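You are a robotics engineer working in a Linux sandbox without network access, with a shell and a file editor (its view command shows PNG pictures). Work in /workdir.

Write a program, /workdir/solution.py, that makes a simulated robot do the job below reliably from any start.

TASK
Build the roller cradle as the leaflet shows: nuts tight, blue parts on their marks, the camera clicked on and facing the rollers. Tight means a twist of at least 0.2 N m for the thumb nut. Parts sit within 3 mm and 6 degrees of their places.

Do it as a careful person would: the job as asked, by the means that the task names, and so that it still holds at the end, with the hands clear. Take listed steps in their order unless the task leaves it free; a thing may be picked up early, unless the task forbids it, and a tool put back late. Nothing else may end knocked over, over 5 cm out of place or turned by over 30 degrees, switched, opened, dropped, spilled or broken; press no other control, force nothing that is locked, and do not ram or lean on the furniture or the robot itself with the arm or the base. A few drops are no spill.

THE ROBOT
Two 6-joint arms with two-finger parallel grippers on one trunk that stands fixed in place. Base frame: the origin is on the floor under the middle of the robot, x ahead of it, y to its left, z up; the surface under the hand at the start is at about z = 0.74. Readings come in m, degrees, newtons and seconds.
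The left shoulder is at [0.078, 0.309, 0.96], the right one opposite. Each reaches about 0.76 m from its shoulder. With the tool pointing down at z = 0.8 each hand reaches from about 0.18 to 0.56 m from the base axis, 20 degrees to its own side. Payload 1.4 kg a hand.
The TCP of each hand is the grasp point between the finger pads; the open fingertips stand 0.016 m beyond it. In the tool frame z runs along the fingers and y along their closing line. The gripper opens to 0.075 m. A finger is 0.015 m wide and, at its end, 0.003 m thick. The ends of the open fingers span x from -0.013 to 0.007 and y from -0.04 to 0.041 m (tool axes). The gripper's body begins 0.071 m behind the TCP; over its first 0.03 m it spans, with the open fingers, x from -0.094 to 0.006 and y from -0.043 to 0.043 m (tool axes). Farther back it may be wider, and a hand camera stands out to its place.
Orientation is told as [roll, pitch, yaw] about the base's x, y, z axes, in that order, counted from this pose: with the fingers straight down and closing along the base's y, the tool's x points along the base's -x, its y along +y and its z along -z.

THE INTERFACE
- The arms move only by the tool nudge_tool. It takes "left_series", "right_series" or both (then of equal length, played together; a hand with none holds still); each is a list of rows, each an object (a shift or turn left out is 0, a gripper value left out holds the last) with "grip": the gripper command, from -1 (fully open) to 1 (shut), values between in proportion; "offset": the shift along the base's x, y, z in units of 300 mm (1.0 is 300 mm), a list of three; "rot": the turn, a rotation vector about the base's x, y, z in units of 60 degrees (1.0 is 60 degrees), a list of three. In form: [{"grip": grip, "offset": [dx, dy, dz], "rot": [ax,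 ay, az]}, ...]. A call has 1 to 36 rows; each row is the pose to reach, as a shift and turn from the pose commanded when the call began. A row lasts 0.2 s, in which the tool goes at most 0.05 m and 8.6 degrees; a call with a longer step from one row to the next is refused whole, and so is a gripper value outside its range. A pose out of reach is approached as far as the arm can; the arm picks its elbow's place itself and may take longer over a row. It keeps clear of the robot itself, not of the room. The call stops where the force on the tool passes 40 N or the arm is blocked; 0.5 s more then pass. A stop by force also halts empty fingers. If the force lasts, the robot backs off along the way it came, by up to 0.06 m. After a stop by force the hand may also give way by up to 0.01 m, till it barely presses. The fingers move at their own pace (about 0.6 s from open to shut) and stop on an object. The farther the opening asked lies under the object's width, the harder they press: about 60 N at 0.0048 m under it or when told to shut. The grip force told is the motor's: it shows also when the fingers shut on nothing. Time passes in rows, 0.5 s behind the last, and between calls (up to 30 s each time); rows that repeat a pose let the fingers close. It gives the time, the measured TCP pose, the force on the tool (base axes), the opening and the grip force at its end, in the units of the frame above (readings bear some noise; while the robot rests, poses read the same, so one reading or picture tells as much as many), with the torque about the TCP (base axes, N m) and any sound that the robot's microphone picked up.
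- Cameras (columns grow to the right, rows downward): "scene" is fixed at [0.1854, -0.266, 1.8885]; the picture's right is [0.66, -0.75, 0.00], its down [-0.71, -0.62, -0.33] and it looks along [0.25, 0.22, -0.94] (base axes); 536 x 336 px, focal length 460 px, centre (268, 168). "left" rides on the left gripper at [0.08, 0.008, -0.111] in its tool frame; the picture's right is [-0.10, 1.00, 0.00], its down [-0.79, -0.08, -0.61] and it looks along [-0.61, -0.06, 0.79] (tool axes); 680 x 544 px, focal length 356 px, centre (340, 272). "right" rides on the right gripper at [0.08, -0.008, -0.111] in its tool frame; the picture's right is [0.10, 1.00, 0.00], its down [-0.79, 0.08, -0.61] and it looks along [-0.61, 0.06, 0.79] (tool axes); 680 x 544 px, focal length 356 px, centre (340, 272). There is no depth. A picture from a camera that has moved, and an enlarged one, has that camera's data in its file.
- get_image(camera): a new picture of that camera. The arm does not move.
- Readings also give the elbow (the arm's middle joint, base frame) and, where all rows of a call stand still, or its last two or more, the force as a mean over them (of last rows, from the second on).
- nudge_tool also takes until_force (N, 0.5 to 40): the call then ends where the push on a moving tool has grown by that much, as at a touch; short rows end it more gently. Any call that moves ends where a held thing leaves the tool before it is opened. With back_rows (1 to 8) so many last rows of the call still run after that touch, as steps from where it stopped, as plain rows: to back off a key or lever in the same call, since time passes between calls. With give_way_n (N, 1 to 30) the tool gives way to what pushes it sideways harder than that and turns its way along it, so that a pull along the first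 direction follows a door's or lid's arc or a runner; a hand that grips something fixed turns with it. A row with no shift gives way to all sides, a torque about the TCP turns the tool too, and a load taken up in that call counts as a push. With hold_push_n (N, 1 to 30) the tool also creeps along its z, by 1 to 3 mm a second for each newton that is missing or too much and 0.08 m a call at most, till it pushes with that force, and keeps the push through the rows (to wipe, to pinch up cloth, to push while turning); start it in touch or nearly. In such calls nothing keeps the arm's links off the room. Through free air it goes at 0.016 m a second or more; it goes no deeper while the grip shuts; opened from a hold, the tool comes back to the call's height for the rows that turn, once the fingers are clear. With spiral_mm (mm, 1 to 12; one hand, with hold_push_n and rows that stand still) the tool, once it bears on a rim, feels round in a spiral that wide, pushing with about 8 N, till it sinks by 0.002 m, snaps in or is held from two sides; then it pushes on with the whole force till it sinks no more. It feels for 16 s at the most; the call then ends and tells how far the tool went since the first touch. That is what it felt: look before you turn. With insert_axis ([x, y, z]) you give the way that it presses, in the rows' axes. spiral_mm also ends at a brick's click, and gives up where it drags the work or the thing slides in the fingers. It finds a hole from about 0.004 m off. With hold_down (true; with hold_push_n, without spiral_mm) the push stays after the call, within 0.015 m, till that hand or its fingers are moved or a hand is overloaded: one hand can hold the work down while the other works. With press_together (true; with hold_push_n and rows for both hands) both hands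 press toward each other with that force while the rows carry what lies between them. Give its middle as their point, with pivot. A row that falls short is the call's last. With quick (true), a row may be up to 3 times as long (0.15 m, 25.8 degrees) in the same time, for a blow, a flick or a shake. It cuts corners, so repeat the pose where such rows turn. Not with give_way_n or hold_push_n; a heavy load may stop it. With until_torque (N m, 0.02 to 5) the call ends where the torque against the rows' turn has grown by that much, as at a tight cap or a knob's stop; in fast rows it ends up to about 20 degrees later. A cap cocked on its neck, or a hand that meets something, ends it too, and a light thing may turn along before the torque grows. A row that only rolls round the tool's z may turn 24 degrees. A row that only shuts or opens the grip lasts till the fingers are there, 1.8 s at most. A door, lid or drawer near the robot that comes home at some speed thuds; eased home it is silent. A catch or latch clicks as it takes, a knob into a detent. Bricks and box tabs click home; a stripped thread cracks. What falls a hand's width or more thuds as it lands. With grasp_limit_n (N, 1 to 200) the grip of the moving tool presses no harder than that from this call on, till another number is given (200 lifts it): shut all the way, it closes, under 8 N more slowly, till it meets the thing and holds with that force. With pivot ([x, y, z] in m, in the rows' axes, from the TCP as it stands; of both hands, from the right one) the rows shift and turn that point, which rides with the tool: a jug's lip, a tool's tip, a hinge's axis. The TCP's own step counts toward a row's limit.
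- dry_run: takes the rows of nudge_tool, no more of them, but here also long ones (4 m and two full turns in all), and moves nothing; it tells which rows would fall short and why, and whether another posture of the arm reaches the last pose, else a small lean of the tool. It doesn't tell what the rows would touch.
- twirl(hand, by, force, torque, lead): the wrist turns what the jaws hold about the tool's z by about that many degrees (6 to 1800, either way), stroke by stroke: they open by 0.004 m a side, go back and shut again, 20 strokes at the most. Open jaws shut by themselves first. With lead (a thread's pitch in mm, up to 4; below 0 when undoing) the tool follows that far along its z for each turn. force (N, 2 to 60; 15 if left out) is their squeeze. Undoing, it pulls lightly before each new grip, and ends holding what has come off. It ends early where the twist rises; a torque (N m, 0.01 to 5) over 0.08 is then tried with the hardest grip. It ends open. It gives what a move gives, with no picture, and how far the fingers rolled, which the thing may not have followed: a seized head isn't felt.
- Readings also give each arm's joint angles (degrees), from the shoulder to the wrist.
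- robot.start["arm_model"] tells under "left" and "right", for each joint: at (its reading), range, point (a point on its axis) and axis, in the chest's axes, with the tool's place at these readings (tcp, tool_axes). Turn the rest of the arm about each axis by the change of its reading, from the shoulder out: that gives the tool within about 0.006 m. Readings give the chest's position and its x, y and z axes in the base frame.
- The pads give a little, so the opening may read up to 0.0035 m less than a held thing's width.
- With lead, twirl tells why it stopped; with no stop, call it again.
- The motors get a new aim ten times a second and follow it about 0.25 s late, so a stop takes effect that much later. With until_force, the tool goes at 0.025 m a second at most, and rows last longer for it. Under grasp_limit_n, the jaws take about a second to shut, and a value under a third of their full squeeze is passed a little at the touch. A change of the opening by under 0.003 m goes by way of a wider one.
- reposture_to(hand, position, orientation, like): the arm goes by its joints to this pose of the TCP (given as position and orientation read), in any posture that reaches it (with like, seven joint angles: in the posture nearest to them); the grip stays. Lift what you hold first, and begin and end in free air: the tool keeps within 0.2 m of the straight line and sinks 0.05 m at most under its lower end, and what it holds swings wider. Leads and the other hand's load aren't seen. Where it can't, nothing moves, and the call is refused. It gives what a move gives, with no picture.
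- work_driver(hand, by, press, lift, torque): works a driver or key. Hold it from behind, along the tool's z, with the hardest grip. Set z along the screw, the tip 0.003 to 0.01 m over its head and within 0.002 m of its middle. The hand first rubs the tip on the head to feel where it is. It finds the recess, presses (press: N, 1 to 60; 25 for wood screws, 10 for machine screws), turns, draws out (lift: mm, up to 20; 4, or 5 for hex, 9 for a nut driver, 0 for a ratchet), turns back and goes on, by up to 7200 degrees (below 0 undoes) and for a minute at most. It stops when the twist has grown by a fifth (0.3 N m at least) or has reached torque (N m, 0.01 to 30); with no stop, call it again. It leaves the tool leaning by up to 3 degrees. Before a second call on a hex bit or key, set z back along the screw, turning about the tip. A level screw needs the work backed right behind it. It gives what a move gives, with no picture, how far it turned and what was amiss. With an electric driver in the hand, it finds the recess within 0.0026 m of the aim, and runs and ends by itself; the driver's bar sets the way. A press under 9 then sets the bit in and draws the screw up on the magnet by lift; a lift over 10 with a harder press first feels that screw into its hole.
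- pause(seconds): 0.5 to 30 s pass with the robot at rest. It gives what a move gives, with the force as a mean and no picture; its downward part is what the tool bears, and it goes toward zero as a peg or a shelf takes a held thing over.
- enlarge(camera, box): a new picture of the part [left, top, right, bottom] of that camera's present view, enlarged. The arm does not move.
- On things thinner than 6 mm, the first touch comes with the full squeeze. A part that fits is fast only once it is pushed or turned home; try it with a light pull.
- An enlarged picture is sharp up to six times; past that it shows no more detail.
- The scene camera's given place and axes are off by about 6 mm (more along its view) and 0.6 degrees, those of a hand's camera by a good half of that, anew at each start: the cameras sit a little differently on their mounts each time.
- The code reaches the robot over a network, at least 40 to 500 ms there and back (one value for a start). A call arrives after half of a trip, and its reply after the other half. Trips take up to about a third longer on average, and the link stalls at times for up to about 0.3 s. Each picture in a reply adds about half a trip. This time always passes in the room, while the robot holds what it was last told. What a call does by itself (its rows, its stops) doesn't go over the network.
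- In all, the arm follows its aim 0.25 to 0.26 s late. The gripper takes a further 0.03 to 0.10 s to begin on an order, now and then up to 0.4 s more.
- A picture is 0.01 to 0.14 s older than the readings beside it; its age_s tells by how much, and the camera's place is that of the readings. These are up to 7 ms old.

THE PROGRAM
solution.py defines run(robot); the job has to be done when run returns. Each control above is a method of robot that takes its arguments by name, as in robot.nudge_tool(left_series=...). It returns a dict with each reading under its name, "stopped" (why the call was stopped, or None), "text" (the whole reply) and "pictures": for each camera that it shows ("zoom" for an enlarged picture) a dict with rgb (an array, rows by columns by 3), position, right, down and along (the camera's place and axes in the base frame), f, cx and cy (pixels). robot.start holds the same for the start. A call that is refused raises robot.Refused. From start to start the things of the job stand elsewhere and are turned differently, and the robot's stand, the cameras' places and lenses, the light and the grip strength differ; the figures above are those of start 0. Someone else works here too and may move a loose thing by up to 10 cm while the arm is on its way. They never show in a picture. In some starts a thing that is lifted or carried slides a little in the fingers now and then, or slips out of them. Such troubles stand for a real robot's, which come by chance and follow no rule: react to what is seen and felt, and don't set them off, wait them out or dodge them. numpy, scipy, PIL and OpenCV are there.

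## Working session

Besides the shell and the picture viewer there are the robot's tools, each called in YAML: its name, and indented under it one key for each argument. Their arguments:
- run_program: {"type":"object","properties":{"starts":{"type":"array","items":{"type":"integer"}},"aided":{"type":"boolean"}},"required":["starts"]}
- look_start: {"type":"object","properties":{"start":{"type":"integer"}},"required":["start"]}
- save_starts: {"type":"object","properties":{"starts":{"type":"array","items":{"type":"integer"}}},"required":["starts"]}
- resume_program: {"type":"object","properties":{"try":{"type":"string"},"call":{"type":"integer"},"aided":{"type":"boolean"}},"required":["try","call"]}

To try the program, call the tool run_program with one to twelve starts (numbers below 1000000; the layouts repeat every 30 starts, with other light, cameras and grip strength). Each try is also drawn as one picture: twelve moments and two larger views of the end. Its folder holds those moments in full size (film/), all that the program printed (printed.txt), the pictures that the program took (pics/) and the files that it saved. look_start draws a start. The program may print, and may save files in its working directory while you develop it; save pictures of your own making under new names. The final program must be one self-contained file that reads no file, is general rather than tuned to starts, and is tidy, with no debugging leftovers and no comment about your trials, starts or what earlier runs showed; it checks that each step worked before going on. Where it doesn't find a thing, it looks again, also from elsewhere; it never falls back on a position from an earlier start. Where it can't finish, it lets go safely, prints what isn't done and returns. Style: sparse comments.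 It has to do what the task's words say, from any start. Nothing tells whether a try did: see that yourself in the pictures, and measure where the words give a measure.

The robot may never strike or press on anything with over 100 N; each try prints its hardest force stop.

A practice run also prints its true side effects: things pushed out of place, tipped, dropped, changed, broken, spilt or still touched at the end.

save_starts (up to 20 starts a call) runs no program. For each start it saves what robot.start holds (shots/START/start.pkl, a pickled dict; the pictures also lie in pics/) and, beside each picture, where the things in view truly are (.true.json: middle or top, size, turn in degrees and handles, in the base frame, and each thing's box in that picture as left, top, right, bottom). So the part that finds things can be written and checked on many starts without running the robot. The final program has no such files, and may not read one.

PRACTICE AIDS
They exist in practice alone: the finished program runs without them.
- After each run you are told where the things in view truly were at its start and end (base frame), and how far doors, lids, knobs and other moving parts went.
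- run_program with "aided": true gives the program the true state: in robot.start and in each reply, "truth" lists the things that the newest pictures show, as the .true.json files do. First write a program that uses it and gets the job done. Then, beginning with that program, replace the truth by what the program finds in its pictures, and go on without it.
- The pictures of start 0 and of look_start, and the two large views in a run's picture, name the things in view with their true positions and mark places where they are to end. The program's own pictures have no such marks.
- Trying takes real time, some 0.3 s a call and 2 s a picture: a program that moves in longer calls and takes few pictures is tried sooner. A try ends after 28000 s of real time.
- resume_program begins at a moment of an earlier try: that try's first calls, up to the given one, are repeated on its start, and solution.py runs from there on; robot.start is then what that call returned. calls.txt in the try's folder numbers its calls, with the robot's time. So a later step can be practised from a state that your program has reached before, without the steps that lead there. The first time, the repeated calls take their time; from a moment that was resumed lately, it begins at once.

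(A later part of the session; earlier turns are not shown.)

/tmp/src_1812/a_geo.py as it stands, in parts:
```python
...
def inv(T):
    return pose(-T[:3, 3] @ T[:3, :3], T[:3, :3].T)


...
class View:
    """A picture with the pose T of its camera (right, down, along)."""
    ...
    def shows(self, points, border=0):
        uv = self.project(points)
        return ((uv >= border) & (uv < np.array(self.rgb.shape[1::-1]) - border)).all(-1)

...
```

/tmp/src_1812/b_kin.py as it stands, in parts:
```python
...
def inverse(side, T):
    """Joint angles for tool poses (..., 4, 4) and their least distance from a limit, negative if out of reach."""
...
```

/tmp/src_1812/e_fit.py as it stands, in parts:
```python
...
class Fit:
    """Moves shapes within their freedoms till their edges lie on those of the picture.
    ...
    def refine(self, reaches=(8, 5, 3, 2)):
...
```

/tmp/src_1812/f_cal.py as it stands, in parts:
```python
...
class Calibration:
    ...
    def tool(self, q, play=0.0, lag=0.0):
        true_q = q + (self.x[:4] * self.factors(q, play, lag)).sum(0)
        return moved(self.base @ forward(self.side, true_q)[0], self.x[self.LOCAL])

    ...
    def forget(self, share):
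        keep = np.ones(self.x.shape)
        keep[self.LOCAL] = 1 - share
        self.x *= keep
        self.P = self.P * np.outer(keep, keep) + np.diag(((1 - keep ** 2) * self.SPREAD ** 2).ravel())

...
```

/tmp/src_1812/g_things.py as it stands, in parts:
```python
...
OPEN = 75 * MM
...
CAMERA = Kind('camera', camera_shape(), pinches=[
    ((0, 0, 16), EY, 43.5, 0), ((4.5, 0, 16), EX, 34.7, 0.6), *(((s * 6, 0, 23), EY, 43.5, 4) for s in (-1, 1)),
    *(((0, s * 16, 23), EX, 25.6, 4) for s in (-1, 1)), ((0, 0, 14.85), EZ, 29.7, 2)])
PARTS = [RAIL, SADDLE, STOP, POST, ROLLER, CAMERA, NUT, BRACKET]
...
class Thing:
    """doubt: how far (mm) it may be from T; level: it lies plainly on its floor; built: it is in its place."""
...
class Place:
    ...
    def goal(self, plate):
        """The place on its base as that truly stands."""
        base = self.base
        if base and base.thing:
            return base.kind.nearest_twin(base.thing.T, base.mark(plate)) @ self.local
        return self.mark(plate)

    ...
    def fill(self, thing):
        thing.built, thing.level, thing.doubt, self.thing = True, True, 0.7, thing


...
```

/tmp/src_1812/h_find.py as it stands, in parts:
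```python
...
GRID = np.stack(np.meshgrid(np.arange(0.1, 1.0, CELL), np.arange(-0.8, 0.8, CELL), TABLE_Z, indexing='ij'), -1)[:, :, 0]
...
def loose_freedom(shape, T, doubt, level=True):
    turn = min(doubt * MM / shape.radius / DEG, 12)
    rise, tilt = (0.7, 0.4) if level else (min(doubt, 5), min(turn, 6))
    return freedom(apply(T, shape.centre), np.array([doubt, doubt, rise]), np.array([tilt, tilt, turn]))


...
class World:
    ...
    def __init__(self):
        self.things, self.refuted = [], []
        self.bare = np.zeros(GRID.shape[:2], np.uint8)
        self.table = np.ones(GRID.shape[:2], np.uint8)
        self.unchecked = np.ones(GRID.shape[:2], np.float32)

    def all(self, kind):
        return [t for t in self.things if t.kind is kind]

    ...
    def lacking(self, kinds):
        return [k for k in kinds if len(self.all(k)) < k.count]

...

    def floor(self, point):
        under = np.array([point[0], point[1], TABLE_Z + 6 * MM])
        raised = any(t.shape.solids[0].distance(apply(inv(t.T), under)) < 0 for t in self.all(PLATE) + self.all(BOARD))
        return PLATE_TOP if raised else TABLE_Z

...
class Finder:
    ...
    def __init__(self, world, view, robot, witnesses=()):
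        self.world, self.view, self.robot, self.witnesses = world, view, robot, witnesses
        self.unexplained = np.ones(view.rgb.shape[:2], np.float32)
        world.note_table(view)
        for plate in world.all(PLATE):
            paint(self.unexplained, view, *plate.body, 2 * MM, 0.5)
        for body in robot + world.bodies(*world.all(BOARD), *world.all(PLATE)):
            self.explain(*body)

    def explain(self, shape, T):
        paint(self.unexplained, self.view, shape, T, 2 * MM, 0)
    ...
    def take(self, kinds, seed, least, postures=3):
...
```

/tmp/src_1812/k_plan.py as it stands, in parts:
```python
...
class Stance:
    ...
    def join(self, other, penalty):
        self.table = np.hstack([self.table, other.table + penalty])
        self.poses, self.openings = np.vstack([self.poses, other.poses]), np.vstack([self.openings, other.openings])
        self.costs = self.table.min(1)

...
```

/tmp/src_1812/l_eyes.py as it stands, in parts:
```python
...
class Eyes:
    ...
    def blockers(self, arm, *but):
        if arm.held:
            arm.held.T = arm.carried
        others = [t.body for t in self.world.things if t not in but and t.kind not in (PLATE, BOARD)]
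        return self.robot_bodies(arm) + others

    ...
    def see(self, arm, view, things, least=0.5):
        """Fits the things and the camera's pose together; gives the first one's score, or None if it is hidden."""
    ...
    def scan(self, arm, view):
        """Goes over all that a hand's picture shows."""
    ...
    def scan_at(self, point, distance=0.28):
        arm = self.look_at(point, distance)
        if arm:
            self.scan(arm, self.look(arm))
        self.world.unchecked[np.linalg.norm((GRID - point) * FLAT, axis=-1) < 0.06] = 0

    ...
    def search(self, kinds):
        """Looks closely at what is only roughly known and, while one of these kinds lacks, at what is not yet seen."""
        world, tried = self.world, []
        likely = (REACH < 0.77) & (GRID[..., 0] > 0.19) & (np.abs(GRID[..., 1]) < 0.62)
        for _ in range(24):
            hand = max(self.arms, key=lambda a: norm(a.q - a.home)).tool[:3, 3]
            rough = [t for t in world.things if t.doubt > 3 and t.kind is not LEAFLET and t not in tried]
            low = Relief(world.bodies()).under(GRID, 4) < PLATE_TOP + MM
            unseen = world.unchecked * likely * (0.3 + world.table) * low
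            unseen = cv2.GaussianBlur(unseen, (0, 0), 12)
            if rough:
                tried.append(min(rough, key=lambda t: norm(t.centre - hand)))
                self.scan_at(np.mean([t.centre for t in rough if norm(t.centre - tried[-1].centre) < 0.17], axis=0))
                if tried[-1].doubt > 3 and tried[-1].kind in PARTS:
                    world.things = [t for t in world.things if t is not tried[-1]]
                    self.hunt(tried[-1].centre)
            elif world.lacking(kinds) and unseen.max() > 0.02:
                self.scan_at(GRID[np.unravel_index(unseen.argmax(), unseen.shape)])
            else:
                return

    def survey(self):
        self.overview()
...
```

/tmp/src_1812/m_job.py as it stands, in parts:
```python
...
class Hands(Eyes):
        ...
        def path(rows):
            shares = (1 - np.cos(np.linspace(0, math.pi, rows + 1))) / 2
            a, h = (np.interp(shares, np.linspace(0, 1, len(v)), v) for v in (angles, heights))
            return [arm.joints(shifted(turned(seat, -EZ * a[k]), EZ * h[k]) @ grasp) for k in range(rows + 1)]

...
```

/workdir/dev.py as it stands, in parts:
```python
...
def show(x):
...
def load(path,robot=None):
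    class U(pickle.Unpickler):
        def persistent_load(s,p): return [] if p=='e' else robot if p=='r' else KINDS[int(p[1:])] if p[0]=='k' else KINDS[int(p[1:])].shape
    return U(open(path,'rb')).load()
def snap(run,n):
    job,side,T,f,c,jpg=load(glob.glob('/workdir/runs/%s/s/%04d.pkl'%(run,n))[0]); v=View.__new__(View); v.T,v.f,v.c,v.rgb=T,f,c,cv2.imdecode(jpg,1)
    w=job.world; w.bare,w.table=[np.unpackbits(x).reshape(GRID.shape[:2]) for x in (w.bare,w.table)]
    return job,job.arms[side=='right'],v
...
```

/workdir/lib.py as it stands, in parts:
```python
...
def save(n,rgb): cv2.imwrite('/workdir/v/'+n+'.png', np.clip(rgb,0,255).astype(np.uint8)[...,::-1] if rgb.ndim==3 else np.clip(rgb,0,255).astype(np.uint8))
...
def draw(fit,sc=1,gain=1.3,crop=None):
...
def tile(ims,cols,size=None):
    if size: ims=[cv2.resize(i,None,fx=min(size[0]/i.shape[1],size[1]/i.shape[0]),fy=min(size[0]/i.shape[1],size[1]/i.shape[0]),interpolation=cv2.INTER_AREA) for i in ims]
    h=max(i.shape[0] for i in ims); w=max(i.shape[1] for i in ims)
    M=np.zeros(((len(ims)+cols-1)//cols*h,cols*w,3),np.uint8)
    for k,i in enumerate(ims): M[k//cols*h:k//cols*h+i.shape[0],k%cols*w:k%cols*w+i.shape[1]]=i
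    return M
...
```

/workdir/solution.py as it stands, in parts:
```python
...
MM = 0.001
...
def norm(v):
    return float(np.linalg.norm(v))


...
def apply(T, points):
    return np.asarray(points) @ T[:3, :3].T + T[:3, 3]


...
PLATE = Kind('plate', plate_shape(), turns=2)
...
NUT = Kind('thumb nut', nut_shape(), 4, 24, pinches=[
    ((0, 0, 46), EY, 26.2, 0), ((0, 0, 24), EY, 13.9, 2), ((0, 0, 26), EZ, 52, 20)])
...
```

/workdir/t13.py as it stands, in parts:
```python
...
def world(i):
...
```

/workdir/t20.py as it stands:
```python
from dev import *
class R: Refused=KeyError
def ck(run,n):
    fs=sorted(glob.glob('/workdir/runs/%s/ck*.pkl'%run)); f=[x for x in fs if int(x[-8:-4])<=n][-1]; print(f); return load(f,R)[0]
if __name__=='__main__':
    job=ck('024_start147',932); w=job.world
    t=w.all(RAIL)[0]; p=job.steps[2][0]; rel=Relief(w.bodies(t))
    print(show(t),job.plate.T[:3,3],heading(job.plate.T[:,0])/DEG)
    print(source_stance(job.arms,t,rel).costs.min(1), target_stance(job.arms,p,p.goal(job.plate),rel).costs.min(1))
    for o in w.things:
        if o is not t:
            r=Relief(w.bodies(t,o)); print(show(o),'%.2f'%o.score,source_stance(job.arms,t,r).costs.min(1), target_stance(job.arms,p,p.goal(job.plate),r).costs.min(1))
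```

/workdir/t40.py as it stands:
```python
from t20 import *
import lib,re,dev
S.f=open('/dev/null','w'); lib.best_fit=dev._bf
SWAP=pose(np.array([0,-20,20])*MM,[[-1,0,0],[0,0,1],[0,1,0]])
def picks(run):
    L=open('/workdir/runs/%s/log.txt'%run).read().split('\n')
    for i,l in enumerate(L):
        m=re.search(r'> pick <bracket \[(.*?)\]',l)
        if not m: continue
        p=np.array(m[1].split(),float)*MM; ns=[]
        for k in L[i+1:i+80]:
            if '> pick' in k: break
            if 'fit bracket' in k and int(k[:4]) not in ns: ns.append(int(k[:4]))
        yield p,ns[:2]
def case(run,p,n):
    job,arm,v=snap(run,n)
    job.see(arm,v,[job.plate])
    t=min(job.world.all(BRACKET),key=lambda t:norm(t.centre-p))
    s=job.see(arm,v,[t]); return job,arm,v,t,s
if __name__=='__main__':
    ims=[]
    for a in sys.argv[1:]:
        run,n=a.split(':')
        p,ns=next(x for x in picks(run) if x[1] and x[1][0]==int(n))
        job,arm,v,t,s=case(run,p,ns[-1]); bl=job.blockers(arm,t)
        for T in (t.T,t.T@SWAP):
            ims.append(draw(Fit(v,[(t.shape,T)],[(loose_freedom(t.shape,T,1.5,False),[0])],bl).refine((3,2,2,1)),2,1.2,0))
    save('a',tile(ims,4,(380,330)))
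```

View /workdir/v/a.png

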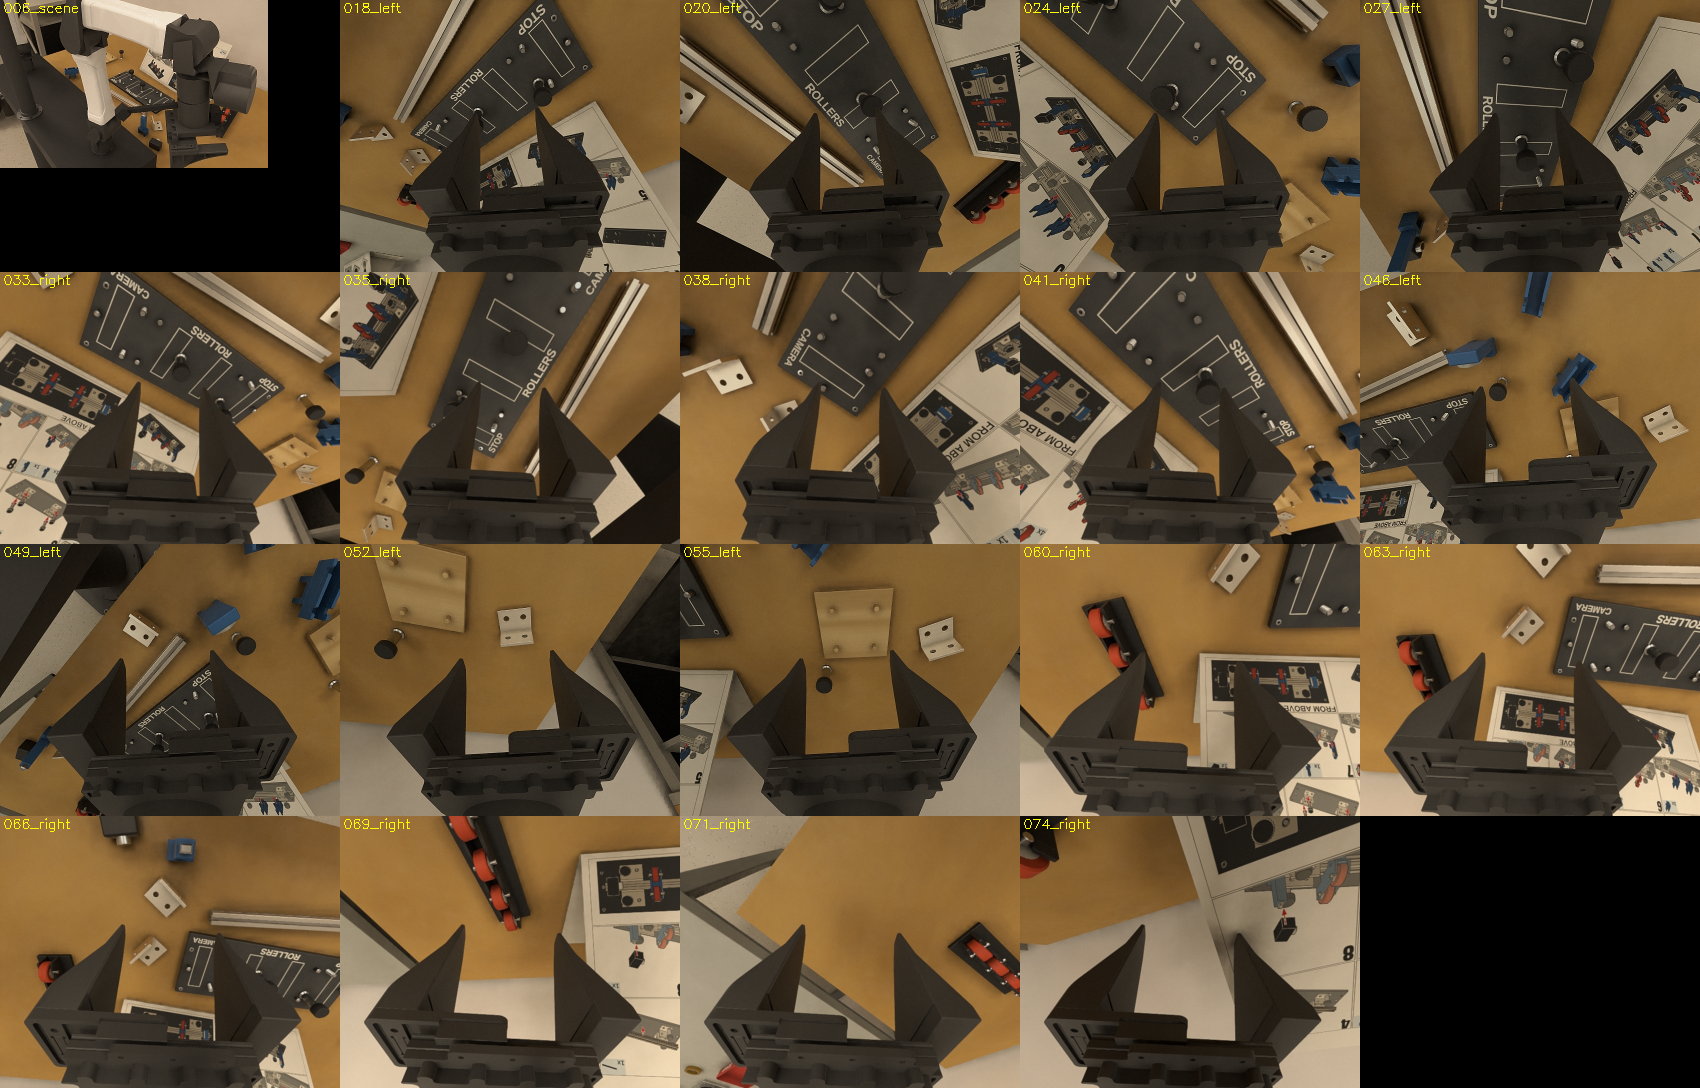

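```bash
cd /workdir; cat > t71.py <<'E'
import glob,json,os,sys,numpy as np
for s,lo,hi in ((257,60,135),(257,985,1064)):
    fs=sorted(glob.glob(f'/workdir/runs/046_start{s}/pics/*.json'),key=lambda f:int(os.path.basename(f).split('_')[0]))
    out=[]
    for f in fs:
        n=int(os.path.basename(f).split('_')[0])
        if lo<=n<=hi and 'true' not in f:
            j=json.load(open(f)); p=np.array(j['position']); a=np.array(j['along'])-0.35*np.array(j['down'])*('zoom' not in f)
            h=p+a*(0.76-p[2])/a[2]
            out.append('%s(%d,%d|%d)'%(os.path.basename(f)[:-5].replace('_right','r').replace('_left','l').replace('_zoom','z'),h[0]*1e3,h[1]*1e3,p[2]*1e3))
    print(' '.join(out)); print()
E
python3 t71.py; ls runs/046_start257/pics | grep scene.png | tr '\n' ' '; for s in 254 255 256 258 259 260 261 262 263 273 305; do echo; echo -n "$s "; ls runs/046_start$s/pics | grep scene.png | tr '\n' ' '; done; echo; sed -n 1,60p src/j_arm.py; grep -n "class Thing" -A22 src/g_things.py; ./stub.sh "" 9 0
```

```text
060r(488,-336|998) 063r(412,-276|1026) 066r(314,-267|1037) 069r(584,-418|982) 071r(288,-538|1008) 074r(797,-324|870) 076r(227,-443|1023) 081l(399,502|999) 085r(682,-554|867) 088r(193,-281|1022) 093l(631,559|897) 095l(193,214|1010) 097l(576,254|981) 100l(482,38|932) 104z(530,9|893) 110z(567,-10|925) 112l(378,408|916) 120l(373,408|910) 122l(251,105|904) 126z(253,71|855) 133z(259,20|893) 135l(459,41|924)

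991z(544,-87|943) 995l(333,169|965) 999z(393,154|911) 1003z(442,142|948) 1005l(448,33|993) 1008z(433,-101|967) 1011z(435,-82|958) 1018z(438,-52|937) 1022z(434,-94|966) 1026r(258,-245|958) 1030z(250,-187|901) 1038z(243,-137|939) 1040r(470,-187|973) 1042z(570,-181|950) 1045z(564,-178|940) 1051z(564,-180|941) 1055z(536,-181|919) 1059z(596,-179|971) 1062r(570,-206|982) 1064r(562,-113|960)

000_scene.png 006_scene.png 1167_scene.png 
254 000_scene.png 006_scene.png 
255 000_scene.png 006_scene.png 
256 000_scene.png 006_scene.png 
258 000_scene.png 006_scene.png 
259 000_scene.png 006_scene.png 
260 000_scene.png 006_scene.png 
261 000_scene.png 006_scene.png 
262 000_scene.png 006_scene.png 
263 000_scene.png 006_scene.png 
273 000_scene.png 006_scene.png 
305 000_scene.png 006_scene.png 


# ---------------------------------------------------------------- moving a soft arm

STIFFNESS = np.array([80, 80, 80, 10, 10, 10])
FRICTION = np.array([0.2, 0.65, 0.6, 0.33, 0.4, 0.45]) * DEG
PACE = np.array([2.5, 3, 5, 5.5, 5.5, 22]) * DEG
LOOKOUT = np.array([35, -15, 95, 80, 0, 0]) * DEG
JOINT_SETS = np.array(list(itertools.product((0, 1), repeat=6))[1:])


class Trouble(Exception):
    """A step did not go as planned."""


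def orientation_of(T):
    R = T[:3, :3] @ DOWN
    return [math.degrees(a) for a in (math.atan2(R[2, 1], R[2, 2]), -math.asin(R[2, 0]), math.atan2(R[1, 0], R[0, 0]))]


def row_length(A, B):
    return (np.linalg.norm(difference(A, B).reshape(2, 3), axis=1) / (0.047, 8.1 * DEG)).max()


class Arm:
    def __init__(self, robot, side):
        self.robot, self.side, self.sign = robot, side, 1 if side == 'left' else -1
        self.home = np.array([75 * self.sign, -8, 100, 80, 0, 30 * self.sign]) * DEG
        self.q = self.read(robot.start)
        self.aim, self.play_side, self.opening = self.q, np.zeros(6), OPEN
        self.first_view = View(robot.start['pictures'][side])
        self.cal = Calibration(side, inv(forward(side, self.q)[0]) @ self.first_view.T)
        self.kicks = np.array([FRICTION, FRICTION]) * 1.1
        self.held, self.hold, self.width, self.clicked, self.tries = None, None, 0, False, []
        self.anchor()

    def read(self, reply):
        """Takes in the readings and gives the joint angles that agree best with them."""
        side, s = self.side, self.sign
        self.gap, self.torque = reply[side + '_finger_gap'], reply[side + '_ft_torque']
        a, (roll, pitch, yaw) = reply[side + '_joint angles'], np.array(reply[side + '_orientation']) * DEG
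        q = np.array([-s * a[0], a[1], a[3], a[4], s * (a[5] - 90), -s * a[6]]) * DEG
        T = pose(reply[side + '_position'], rot(EZ * yaw) @ rot(EY * pitch) @ rot(EX * roll) @ DOWN)
        J = jacobian(side, q) / UNITS[:, None]
        error = difference(T, forward(side, q)[0]) / UNITS
        return q + np.linalg.solve(J.T @ J + np.eye(6) * 2 / DEG ** 2, J.T @ error)

    def note(self, reply):
        q = self.read(reply)
        self.play_side = np.clip(self.play_side + (q - self.q) / (0.2 * DEG), -1, 1)
        self.cal.forget(1 - 0.97 * math.exp(-norm(q - self.q) / (40 * DEG)))
        self.q, self.clicked = q, self.clicked or 'snap' in reply['text'] or 'click' in reply['text']

    def anchor(self):
        """Makes the commanded pose the present one, so that it is known again."""
        T = forward(self.side, self.q)[0]
        self.aim = self.q
        try:
            self.note(self.robot.reposture_to(hand=self.side, position=T[:3, 3].tolist(),
                                              orientation=orientation_of(T)))
147:class Thing:
148-    """doubt: how far (mm) it may be from T; level: it lies plainly on its floor; built: it is in its place."""
149-
150-    def __init__(self, kind, T, score=1.0):
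151-        self.kind, self.shape, self.T, self.score = kind, kind.shape, T, score
152-        self.doubt, self.level, self.built = 7.0, True, False
153-
154-    @property
155-    def centre(self):
156-        return apply(self.T, self.shape.centre)
157-
158-    @property
159-    def body(self):
160-        return self.shape, self.T
161-
162-
163-class Place:
164-    """Where a part belongs (mm, degrees) on its base, and how far above that its holes or slots begin to engage."""
165-
166-    def __init__(self, kind, x, y, z, yaw, entries, base=None):
167-        self.kind, self.base, self.thing, self.tried, self.slides = kind, base, None, False, 0
168-        self.local, self.entries = standing(x * MM, y * MM, z * MM, yaw * DEG), np.array(entries) * MM
169-
```

run_program:
  starts: [257]
  aided: true

```text
start 257: the program ran to its end; ended at 245 s after 55 calls; force stops 0; side effects: none; picture: runs/047_start257/film.png
truly, at the start (base frame, m): cradle bracket middle [0.258, 0.073, 0.76], turned -170.0 degrees; cradle bracket middle [0.53, 0.449, 0.76], turned 109.0 degrees; cradle bracket middle [0.436, -0.285, 0.76], turned -36.0 degrees; cradle bracket middle [0.338, -0.275, 0.76], turned -125.0 degrees; cradle rail middle [0.334, -0.041, 0.75], turned -83.0 degrees; roller saddle middle [0.392, 0.296, 0.767], turned 43.0 degrees; roller middle [0.494, -0.452, 0.77], turned -80.0 degrees; roller middle [0.543, -0.443, 0.77], turned -80.0 degrees; roller saddle middle [0.262, 0.274, 0.767], turned 61.0 degrees; roller middle [0.593, -0.434, 0.77], turned -80.0 degrees; roller middle [0.642, -0.425, 0.77], turned -80.0 degrees; end stop middle [0.318, 0.172, 0.79], turned -8.0 degrees; camera post middle [0.27, -0.264, 0.788], turned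 7.0 degrees; thumb nut middle [0.382, 0.18, 0.766], turned 176.0 degrees; thumb nut middle [0.592, 0.266, 0.766], turned -55.0 degrees; thumb nut middle [0.476, 0.042, 0.778], turned -127.0 degrees
truly, at the end (base frame, m): cradle bracket middle [0.258, 0.073, 0.76], turned -170.0 degrees; cradle bracket middle [0.53, 0.449, 0.76], turned 109.0 degrees; cradle bracket middle [0.436, -0.285, 0.76], turned -36.0 degrees; cradle bracket middle [0.338, -0.275, 0.76], turned -125.0 degrees; cradle rail middle [0.334, -0.041, 0.75], turned -83.0 degrees; roller saddle middle [0.392, 0.296, 0.767], turned 43.0 degrees; roller middle [0.494, -0.452, 0.77], turned -80.0 degrees; roller middle [0.543, -0.443, 0.77], turned -80.0 degrees; roller saddle middle [0.262, 0.274, 0.767], turned 61.0 degrees; roller middle [0.593, -0.434, 0.77], turned -80.0 degrees; roller middle [0.642, -0.425, 0.77], turned -80.0 degrees; end stop middle [0.318, 0.172, 0.79], turned -8.0 degrees; camera post middle [0.27, -0.264, 0.788], turned 7.0 degrees; thumb nut middle [0.382, 0.18, 0.766], turned 176.0 degrees; thumb nut middle [0.592, 0.266, 0.766], turned -55.0 degrees; camera middle [0.26, -0.344, 0.755], turned -165.0 degrees
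dev.Enough
[] calls 55 pics 26 t 245 real 384 cpu 224 MB 297
```

```bash
cd /workdir; cp /tmp/solution_046.py solution.py; grep -v " \. \| fit plate\|settle\|travel" runs/047_start257/log.txt | cut -c1-900 | head -90
```

```text
   2    1.6 > survey
   2    1.6  > overview
  12    8.1  < overview  cpu 14
  12    8.1  > calibrate left
  21   48.8   fit nut sup 0.77 seen 51 d [0.8 1.0 -1.0 -0.2 -0.2 -5.0] x2 3
  21   48.8  < calibrate  cpu 14
  21   48.8  > calibrate right
  31   91.8   fit rail sup 0.77 seen 196 d [0.8 -3.5 -1.0 -0.2 -0.2 0.1] x2 2
  31   91.8   fit nut sup 0.77 seen 47 d [0.1 1.0 -1.0 0.2 -0.3 -1.3] x2 3
  31   91.8  < calibrate  cpu 57
  31   91.8  > search
  31   91.8   > scan_at
  35  132.1    fit saddle sup 0.97 seen 44 d [-0.9 -1.5 0.6 0.0 0.0 -0.6] x2 0
  35  132.1    fit saddle sup 0.95 seen 86 d [-0.1 -1.1 -0.3 -0.1 -0.2 0.3] x2 0
  35  132.1    fit nut sup 0.89 seen 34 d [0.2 -0.4 -0.6 -0.2 -0.3 -1.5] x2 1
  35  132.1   < scan_at  cpu 59
  35  132.1   > scan_at
  37  164.5    fit nut sup 0.73 seen 19 d [-0.1 0.1 -0.1 0.0 -0.1 1.2] x2 0
  37  164.5    fit saddle sup 0.98 seen 107 d [0.1 0.1 0.0 0.1 0.1 0.1] x2 0
  37  164.5    fit nut sup 0.85 seen 37 d [0.2 0.4 -0.7 0.1 -0.3 0.1] x2 1
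  37  164.5    fit stop sup 0.93 seen 62 d [-0.1 0.1 0.1 0.0 0.1 -0.0] x2 0
  37  164.5    fit bracket sup 0.96 seen 81 d [0.1 0.4 -0.2 -0.1 0.0 0.3] x2 0
  37  164.5   < scan_at  cpu 53
  37  164.5   > scan_at
  39  198.3    fit bracket sup 0.85 seen 81 d [-0.2 -0.7 -0.7 -0.1 0.1 0.3] x2 0
  39  198.3   < scan_at  cpu 8
  39  198.3   > scan_at
  41  208.8    fit bracket sup 0.72 seen 101 d [0.6 0.3 -1.3 -0.1 0.1 -0.2] x2 1
  41  208.8    fit board sup 0.85 seen 122 d [-1.0 -0.6 0.9 0.2 -0.0 -0.4] x2 1
  41  208.8    fit nut sup 0.81 seen 38 d [-0.1 -1.4 -0.4 0.1 -0.1 -3.2] x2 0
  41  208.8   < scan_at  cpu 7
  41  208.8   > scan_at
  45  224.1    fit rail sup 0.50 seen 172 d [3.2 1.5 -3.5 0.4 -0.8 0.0] x2 15
  45  224.1    fit post sup 0.92 seen 62 d [-0.5 2.1 -0.3 -0.1 -0.2 -0.1] x2 1
  45  224.1    fit camera sup 0.96 seen 46 d [2.7 2.8 -0.5 0.0 -0.4 10.9] x2 2
  45  224.1   > scan_at
  47  228.9    fit rail sup 0.67 seen 232 d [0.9 -1.8 -1.7 0.2 -1.0 -0.0] x2 10
  47  228.9    fit nut sup 0.77 seen 41 d [-0.0 -0.1 -0.5 0.2 -0.1 0.1] x2 1
  47  228.9    fit bracket sup 0.96 seen 101 d [-0.9 -0.7 0.7 -0.1 -0.1 0.2] x2 1
  47  228.9    fit bracket sup 0.83 seen 80 d [-0.1 -0.5 0.1 -0.2 -0.1 0.2] x2 0
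  47  228.9   > scan_at
  49  233.6   > scan_at
  51  236.9   > scan_at
  53  239.3    fit rack sup 0.50 seen 195 d [-1.8 -0.1 -1.4 -0.4 0.1 -0.1] x2 2
  53  239.3    fit roller sup 0.90 seen 24 d [0.3 0.4 1.0 -0.0 -0.1 0.7] x2 0
  53  239.3    fit roller sup 0.90 seen 27 d [-1.0 0.7 1.1 -0.0 -0.0 0.5] x2 1
  53  239.3    fit roller sup 0.87 seen 31 d [-1.7 0.8 0.9 -0.0 -0.0 0.1] x2 0
  53  239.3    fit roller sup 0.46 seen 29 d [35.8 12.1 0.2 0.1 -0.2 -15.9] x2 29
  53  239.3   < scan_at  cpu 3
  53  239.3   > scan_at
  55  244.6    fit rack sup 0.70 seen 192 d [47.7 9.6 -2.3 -0.2 -0.4 -0.0] x2 51
  55  244.6    fit roller sup 0.92 seen 25 d [-2.1 -0.8 0.0 0.0 0.0 -0.1] x2 0
  55  244.6    fit roller sup 0.90 seen 28 d [-1.3 -0.8 0.5 -0.0 0.0 0.3] x2 0
  55  244.6    fit roller sup 0.88 seen 33 d [-1.1 -0.8 0.7 -0.0 0.0 0.3] x2 1
  55  244.6  < search  cpu 138
  55  244.6 < survey  cpu 223
  55  244.6 world <plate [443 -49 754]>74/0 <leaflet [646 -33 869]>100/7 <saddle [255 276 767]>93/3 <thumb nut [469 43 777]>60/3 <rail [327 -40 749]>98/3 <thumb nut [438 -73 778]>81/3 <saddle [385 297 767]>80/3 <thumb nut [376 181 766]>87/3 <end stop [311 173 790]>89/3 <bracket [524 452 760]>91/3 <bracket [251 73 760]>92/3 <camera post [263 -263 788]>84/3 <camera [253 -343 755]>71/3 <board [503 321 752]>85/3 <thumb nut [585 267 766]>90/3 <bracket [331 -274 760]>75/3 <bracket [430 -284 760]>83/3 <rack [560 -441 757]>100/3 <roller [586 -436 770]>100/3 <roller [537 -445 771]>100/3 <roller [487 -454 771]>100/3 <roller [638 -427 770]>80/3 lack []
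  55  244.6 CHECKPOINT 55
  55  244.6 Traceback (most recent call last):
  File "/workdir/dev.py", line 138, in main
    fn(S.job,extra)
    ~~^^^^^^^^^^^^^
  File "/workdir/dev.py", line 129, in full
    job.assemble(); job.withdraw()
    ~~~~~~~~~~~~^^
  File "/workdir/src/m_job.py", line 485, in assemble
    if self.next_move():
       ~~~~~~~~~~~~~~^^
  File "/workdir/dev.py", line 120, in nmv
    if sum(bool(p.thing) for p in job.places)>=S.upto: raise Enough()
                                                       ^^^^^^^^^^^^^^
dev.Enough
```

```bash
cd /workdir; grep -h " world " runs/0[34]*/log.txt | grep -o "<camera \[[^]]*\]" | awk '{gsub(/\]/,"",$4); print int($4/4)*4}' | sort | uniq -c; sed -n '/^class View/,/def project/p' src/a_geo.py; cat > t72.py <<'E'
from t40 import *
import glob,json,time
from PIL import Image
def setup():
    job,_=dev.load('/workdir/runs/047_start257/ck0055.pkl'); w=job.world
    w.things=[t for t in w.things if t.kind not in PARTS]
    for p in job.places:
        if p.kind is not CAMERA:
            t=Thing(p.kind,p.goal(job.plate)); w.things.append(t); p.fill(t)
    return job
def view_of(job,name):
    f='/workdir/runs/046_start257/pics/'+name
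    j=json.load(open(f+'.json')); j['rgb']=np.array(Image.open(f+'.png').convert('RGB'))
    v=View(j); arm=job.arms['right' in name]
    j0=json.load(open('/workdir/runs/046_start257/pics/000_%s.json'%arm.side))
    return v,arm
if __name__=='__main__':
    job=setup(); print([k for k in vars(job.arms[0].cal)])
E
cd /tmp/w; python3 /workdir/t72.py; cat /workdir/src/f_cal.py | sed -n 1,93p; grep -n "def " /workdir/src/b_kin.py; grep -n "def picture" -A16 /workdir/src/j_arm.py
```

```text
     86 752
class View:
    """A picture with the pose T of its camera (right, down, along)."""

    def __init__(self, picture):
        u, _, vt = np.linalg.svd(np.array([picture['right'], picture['down'], picture['along']], float).T)
        self.T = pose(picture['position'], u @ vt)
        self.f = float(picture['f'])
        self.c = np.array([picture['cx'], picture['cy']], float) - 0.5
        self.rgb = np.asarray(picture['rgb'])

    def project(self, points):


# ---------------------------------------------------------------- where a hand truly is

UNITS = np.array([MM] * 3 + [DEG] * 3)


def joint_axes(side, q):
    T, joints = forward(side, q)
    swung = rot(EZ * q[0])
    wrist_yaw = -swung @ rot(EY * q[1:4].sum()) @ EX
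    axes = np.array([EZ, swung[:, 1], swung[:, 1], swung[:, 1], wrist_yaw, T[:3, 2]])
    return T, np.vstack([ARM_BASE[side], joints, joints[3]]), axes


def jacobian(side, q):
    T, places, axes = joint_axes(side, q)
    return np.vstack([np.cross(axes, T[:3, 3] - places).T, axes.T])


def gravity_torques(side, q):
    T, places, axes = joint_axes(side, q)
    centres = np.array([places[1:3].mean(0), places[2:4].mean(0), places[3], places[4], places[4] + 0.07 * T[:3, 2]])
    weights = np.array([10, 10, 5, 4, 8]) * (np.arange(6)[:, None] <= (1, 2, 2, 3, 5))
    return (np.cross(weights @ centres - weights.sum(1)[:, None] * places, -EZ) * axes).sum(1)


def lever(arm):
    """Takes a shift and turn at one point to those of a point that lies `arm` from it."""
    return np.block([[np.eye(3), -cross_matrix(arm)], [np.zeros((3, 3)), np.eye(3)]])


class Calibration:
    """Kalman filter for what lies between an arm's readings and its true pose, fed by the hand's camera."""
    ZERO, SAG, PLAY, WINDUP, BASE, CAMERA, LOCAL = range(7)
    SPREAD = np.array([np.array([0.5, 1.2, 1.2, 2.2, 1.2, 1]) * DEG, np.array([0, 0.08, 0.1, 0.7, 0.9, 0]) * DEG,
                       np.array([0.1, 0.03, 0.03, 0.03, 0.04, 0.04]) * DEG, [0.3, 0.06, 0.06, 0.06, 0.1, 0.1],
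                       [7, 7, 2, 0.7, 1.2, 0.7] * UNITS, [3.5, 3.5, 4.5, 0.4, 0.4, 0.4] * UNITS,
                       [0.6, 0.6, 0.6, 0.12, 0.12, 0.12] * UNITS])

    def __init__(self, side, mount):
        self.side, self.told_mount = side, mount
        self.x = np.zeros((7, 6))
        self.P = np.diag(self.SPREAD.ravel() ** 2)

    @property
    def mount(self):
        return moved(self.told_mount, self.x[self.CAMERA])

    @property
    def base(self):
        return shifted(turned(np.eye(4), self.x[self.BASE, 3:], ARM_BASE[self.side]), self.x[self.BASE, :3])

    def factors(self, q, play, lag):
        return np.array([np.ones(6), gravity_torques(self.side, q), play + np.zeros(6), lag + np.zeros(6)])

    def tool(self, q, play=0.0, lag=0.0):
        true_q = q + (self.x[:4] * self.factors(q, play, lag)).sum(0)
        return moved(self.base @ forward(self.side, true_q)[0], self.x[self.LOCAL])

    def joints(self, T):
        """The readings at which the tool truly has pose T."""
        true_q = inverse(self.side, inv(self.base) @ moved(T, -self.x[self.LOCAL]))[0]
        q = true_q - self.x[self.ZERO]
        return q - self.x[self.SAG] * gravity_torques(self.side, q)

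    def room(self, T):
        """Joint readings, roughly, and their distance from the limits, for many poses at once."""
        q, room = inverse(self.side, inv(self.base) @ T)
        q = q - self.x[self.ZERO]
        return q, np.minimum(np.minimum(q - LIMITS[:, 0], LIMITS[:, 1] - q).min(-1), room + 3 * DEG)

    def sensitivity(self, q, play, lag):
        """How the camera's pose, taken at the TCP, follows the unknowns."""
        T, J = self.tool(q, play, lag), jacobian(self.side, q + self.x[self.ZERO])
        mount = lever(-T[:3, :3] @ self.mount[:3, 3]) @ np.kron(np.eye(2), T[:3, :3])
        return np.hstack([J * f for f in self.factors(q, play, lag)]
                         + [lever(T[:3, 3] - ARM_BASE[self.side]), mount, np.eye(6)])

    def forget(self, share):
        keep = np.ones(self.x.shape)
        keep[self.LOCAL] = 1 - share
        self.x *= keep
        self.P = self.P * np.outer(keep, keep) + np.diag(((1 - keep ** 2) * self.SPREAD ** 2).ravel())

    def doubt(self, H):
        return np.linalg.cholesky(H @ self.P @ H.T)

    def learn(self, H, x, cov):
        """Takes over what a fit found, given in units of the doubt."""
        gain = np.linalg.solve(self.doubt(H), H @ self.P).T
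        self.x = self.x + (gain @ x).reshape(self.x.shape)
        self.P = self.P - gain @ (np.eye(len(x)) - cov) @ gain.T
12:def forward(side, q):
17:    def link(a):
31:def hand_points(side, q, points):
33:    def turn(a, b, angle):
44:def inverse(side, T):
203:    def picture(self, point=None, zoom=1):
204-        if zoom > 1:
205-            view = copy.copy(self.first_view)
206-            view.T = self.tool @ self.cal.mount
207-            size = np.array(view.rgb.shape[1::-1])
208-            corner = np.clip(view.project(point) - size / zoom / 2, 0, size - size / zoom).astype(int)
209-            box = corner.tolist() + (corner + size / zoom).astype(int).tolist()
210-            view = View(self.robot.enlarge(camera=self.side, box=box)['pictures']['zoom'])
211-        else:
212-            view = View(self.robot.get_image(camera=self.side)['pictures'][self.side])
213-        view.T = self.tool @ self.cal.mount
214-        return viewTraceback (most recent call last):
  File "/workdir/t72.py", line 18, in <module>
    job=setup(); print([k for k in vars(job.arms[0].cal)])
  File "/workdir/t72.py", line 9, in setup
    t=Thing(p.kind,p.goal(job.plate)); w.things.append(t); p.fill(t)
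                                                           ~~~~~~^^^
  File "/workdir/dev.py", line 125, in fill
    _fill(p,t); P=S.job.plate; log('BUILT',show(p),f1(difference(inv(P.T)@t.T,inv(P.T)@p.kind.nearest_twin(p.mark(P),t.T))/UNITS))
                  ^^^^^^^^^^^
AttributeError: 'NoneType' object has no attribute 'plate'
```

```bash
cd /workdir; cat > t72.py <<'E'
from t40 import *
import glob,json,time
from PIL import Image
def setup():
    job,_=dev.load('/workdir/runs/047_start257/ck0055.pkl'); w=job.world; S.job=job
    w.things=[t for t in w.things if t.kind not in PARTS]
    for p in job.places:
        if p.kind is not CAMERA:
            t=Thing(p.kind,p.goal(job.plate)); w.things.append(t); p.fill(t)
    for a in job.arms: a.q=a.aim=a.home
    return job
def view_of(job,name):
    f='/workdir/runs/046_start257/pics/'+name
    j=json.load(open(f+'.json')); j['rgb']=np.array(Image.open(f+'.png').convert('RGB'))
    v=View(j); arm=job.arms['right' in name]
    for a in job.arms: a.q=a.aim=a.home
    arm.q=arm.aim=inverse(arm.side,v.T@inv(arm.cal.told_mount))[0]; arm.gap=OPEN; arm.cal.forget(1)
    v.T=arm.tool@arm.cal.mount
    built=[t for t in job.world.things if t.built and v.shows(t.centre)]
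    s=job.see(arm,v,[job.plate]+built)
    return v,arm,s
if __name__=='__main__':
    job=setup(); w=job.world; ims=[]
    for name in sys.argv[2:]:
        t0=time.time(); v,arm,s=view_of(job,name); job.scan(arm,v)
        for t in w.all(CAMERA):
            print(name,s and round(s,2),dev.show(t),'%.2f'%t.score,'doubt',t.doubt,'level',t.level,'zz %.2f'%t.T[2,2],'%.0fs'%(time.time()-t0),flush=True)
            ims.append(draw(Fit(v,[t.body],[(loose_freedom(*t.body,1),[0])],job.blockers(arm,t)).refine((2,)),2,1.2,0))
            w.things.remove(t)
    if ims: save(sys.argv[1],tile(ims,5,(330,280)))
E
cd /tmp/w; (timeout 170 python3 /workdir/t72.py a 1062_right 1064_right 1067_right 1069_right 1071_right 1121_right 1123_right 1125_right > o1.txt 2>&1 &  timeout 170 python3 /workdir/t72.py b 1127_right 1129_right 1131_right 1134_right 1136_right 1139_right 1143_left 1145_left 1147_left > o2.txt 2>&1; wait); cat o1.txt o2.txt
```

```text
1069_right 0.82 <camera [401 -51 774]> 0.67 doubt 7.0 level True zz -0.00 7s
1071_right 0.93 <camera [395 -4 768]> 0.67 doubt 7.0 level True zz 0.80 12s
1121_right 0.92 <camera [469 -127 767]> 0.65 doubt 7.0 level True zz 1.00 29s
1123_right 0.92 <camera [468 -50 780]> 0.76 doubt 3.0 level False zz -0.61 38s
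1125_right 0.94 <camera [469 -49 778]> 0.67 doubt 3.0 level False zz -0.62 29s
1134_right 0.94 <camera [465 -56 794]> 0.71 doubt 3.0 level False zz -0.65 29s
```

```bash
cd /workdir; ./edit <<'E'
sub('src/h_find.py',
"        self.things, self.refuted = [], []\n",
"        self.things, self.refuted, self.sightings = [], [], []\n",
"    def floor(self, point):\n",
'''    def trust_sighting(self):
        """Takes the best of what looked like the camera, if that is found nowhere else."""
        def merit(thing):
            return thing.score - 0.1 * sum(norm(t.centre - thing.centre) < 0.03 for t in self.refuted)

        if self.sightings and self.lacking([CAMERA]):
            self.things.append(max(self.sightings, key=merit))
        self.sightings = []

    def floor(self, point):
''',
'''        for plate in world.all(PLATE):
            for x, y in itertools.product(range(-140, 141, 40), (-40, 0, 40)):
                seed = apply(plate.T, np.array([x, y, 26]) * MM)
                if self.view.shows(seed) and not self.take(world.lacking([NUT, CAMERA]), seed, 0.65):
                    self.take(world.lacking([NUT]), seed, 0.52, postures=1)
''',
'''        spots = np.array(list(itertools.product(range(-140, 141, 40), (-40, 0, 40), [26]))) * MM
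        seeds = [seed for plate in world.all(PLATE) for seed in apply(plate.T, spots) if self.view.shows(seed)]
        for seed in seeds:
            if not self.take(world.lacking([NUT]), seed, 0.65):
                self.take(world.lacking([NUT]), seed, 0.52, postures=1)
        for seed in seeds:
            if self.take(world.lacking([CAMERA]), seed, 0.65):
                world.sightings.append(world.things.pop())
''')
sub('src/l_eyes.py',
'''                self.scan_at(GRID[np.unravel_index(unseen.argmax(), unseen.shape)])
            else:
                return
''',
'''                self.scan_at(GRID[np.unravel_index(unseen.argmax(), unseen.shape)])
            else:
                break
        world.trust_sighting()
''')
E
cat > t73.py <<'E'
from t72 import *
job=setup(); w=job.world; w.sightings=[]
if sys.argv[1]=='a':
    for name in ('1069_right','1177_right'):
        t0=time.time(); v,arm,s=view_of(job,name); job.scan(arm,v)
        print(name,'world',[dev.show(t) for t in w.all(CAMERA)],'noted',['%s %.2f'%(dev.show(t),t.score) for t in w.sightings],'%.0fs'%(time.time()-t0),flush=True)
    keep=list(w.sightings); w.trust_sighting(); print('found elsewhere:',[dev.show(t) for t in w.all(CAMERA)],w.sightings)
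    w.things.remove(w.all(CAMERA)[0]); w.sightings=keep; w.trust_sighting(); print('not found:',[dev.show(t) for t in w.all(CAMERA)])
else:
    for n in (21,31):
        job,arm,v=snap('047_start257',n); S.job=job; w=job.world; w.sightings=[]; t0=time.time()
        job.see(arm,v,[job.plate]); w.things=[t for t in w.things if t.kind is not NUT]; job.scan(arm,v)
        print(n,[dev.show(t) for t in w.all(NUT)+w.all(CAMERA)],'%.0fs'%(time.time()-t0),flush=True)
E
python3 lint.py; cd /tmp/w; (timeout 100 python3 /workdir/t73.py a > o1.txt 2>&1 & timeout 100 python3 /workdir/t73.py b > o2.txt 2>&1; wait); cat o1.txt o2.txt; cd /workdir; ./build.sh; diff /tmp/solution_046.py solution.py | grep -c '^[<>]'
```

```text
always given plan_carry place
always given plan_carry goal
always given send opening
unused ['run']
longest [119, 119, 119, 120, 120, 120, 120, 120, 120, 120, 120, 120] over120 0
1069_right world [] noted [] 6s
1177_right world ['<camera [254 -343 755]>'] noted [] 0s
found elsewhere: ['<camera [254 -343 755]>'] []
not found: []
21 ['<thumb nut [469 43 777]>', '<thumb nut [438 -74 777]>'] 13s
31 ['<thumb nut [375 181 766]>', '<thumb nut [438 -73 777]>'] 12s
27
```

```bash
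cd /workdir; sed -i "s/for name in ('1069_right','1177_right')/for name in ('1062_right','1064_right','1067_right','1069_right','1071_right','1177_right')/" t73.py; cd /tmp/w; timeout 150 python3 /workdir/t73.py a | cut -c1-250; cd /workdir; python3 -c "import solution; print('ok')"; grep -n "open(\|pickle\|truth\|/workdir" solution.py; head -3 solution.py
```

```text
1062_right world [] noted [] 3s
1064_right world [] noted [] 16s
1067_right world [] noted [] 12s
1069_right world [] noted ['<camera [401 -51 774]> 0.67', '<camera [403 -46 767]> 0.68'] 24s
1071_right world [] noted ['<camera [401 -51 774]> 0.67', '<camera [403 -46 767]> 0.68', '<camera [395 -4 768]> 0.67', '<camera [469 -54 769]> 0.66', '<camera [474 -128 768]> 0.69', '<camera [470 -127 774]> 0.72'] 42s
1177_right world ['<camera [254 -343 755]>'] noted ['<camera [401 -51 774]> 0.67', '<camera [403 -46 767]> 0.68', '<camera [395 -4 768]> 0.67', '<camera [469 -54 769]> 0.66', '<camera [474 -128 768]> 0.69', '<camera [470 -127 774]> 0.72'] 0s
found elsewhere: ['<camera [254 -343 755]>'] []
not found: ['<camera [470 -127 774]>']
ok
2309:        self.turn_open(arm, seat, grasp, (0, begin))
2319:    def turn_open(self, arm, seat, grasp, angles, height=0):
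2340:            self.turn_open(arm, seat, grasp, (min(angle, span), 0), height)
2357:            self.turn_open(arm, seat, grasp, (span, 0))
"""Builds the roller cradle: finds the parts by their shapes, plans the grasps and seats each by sight and touch."""
import copy
import itertools
```

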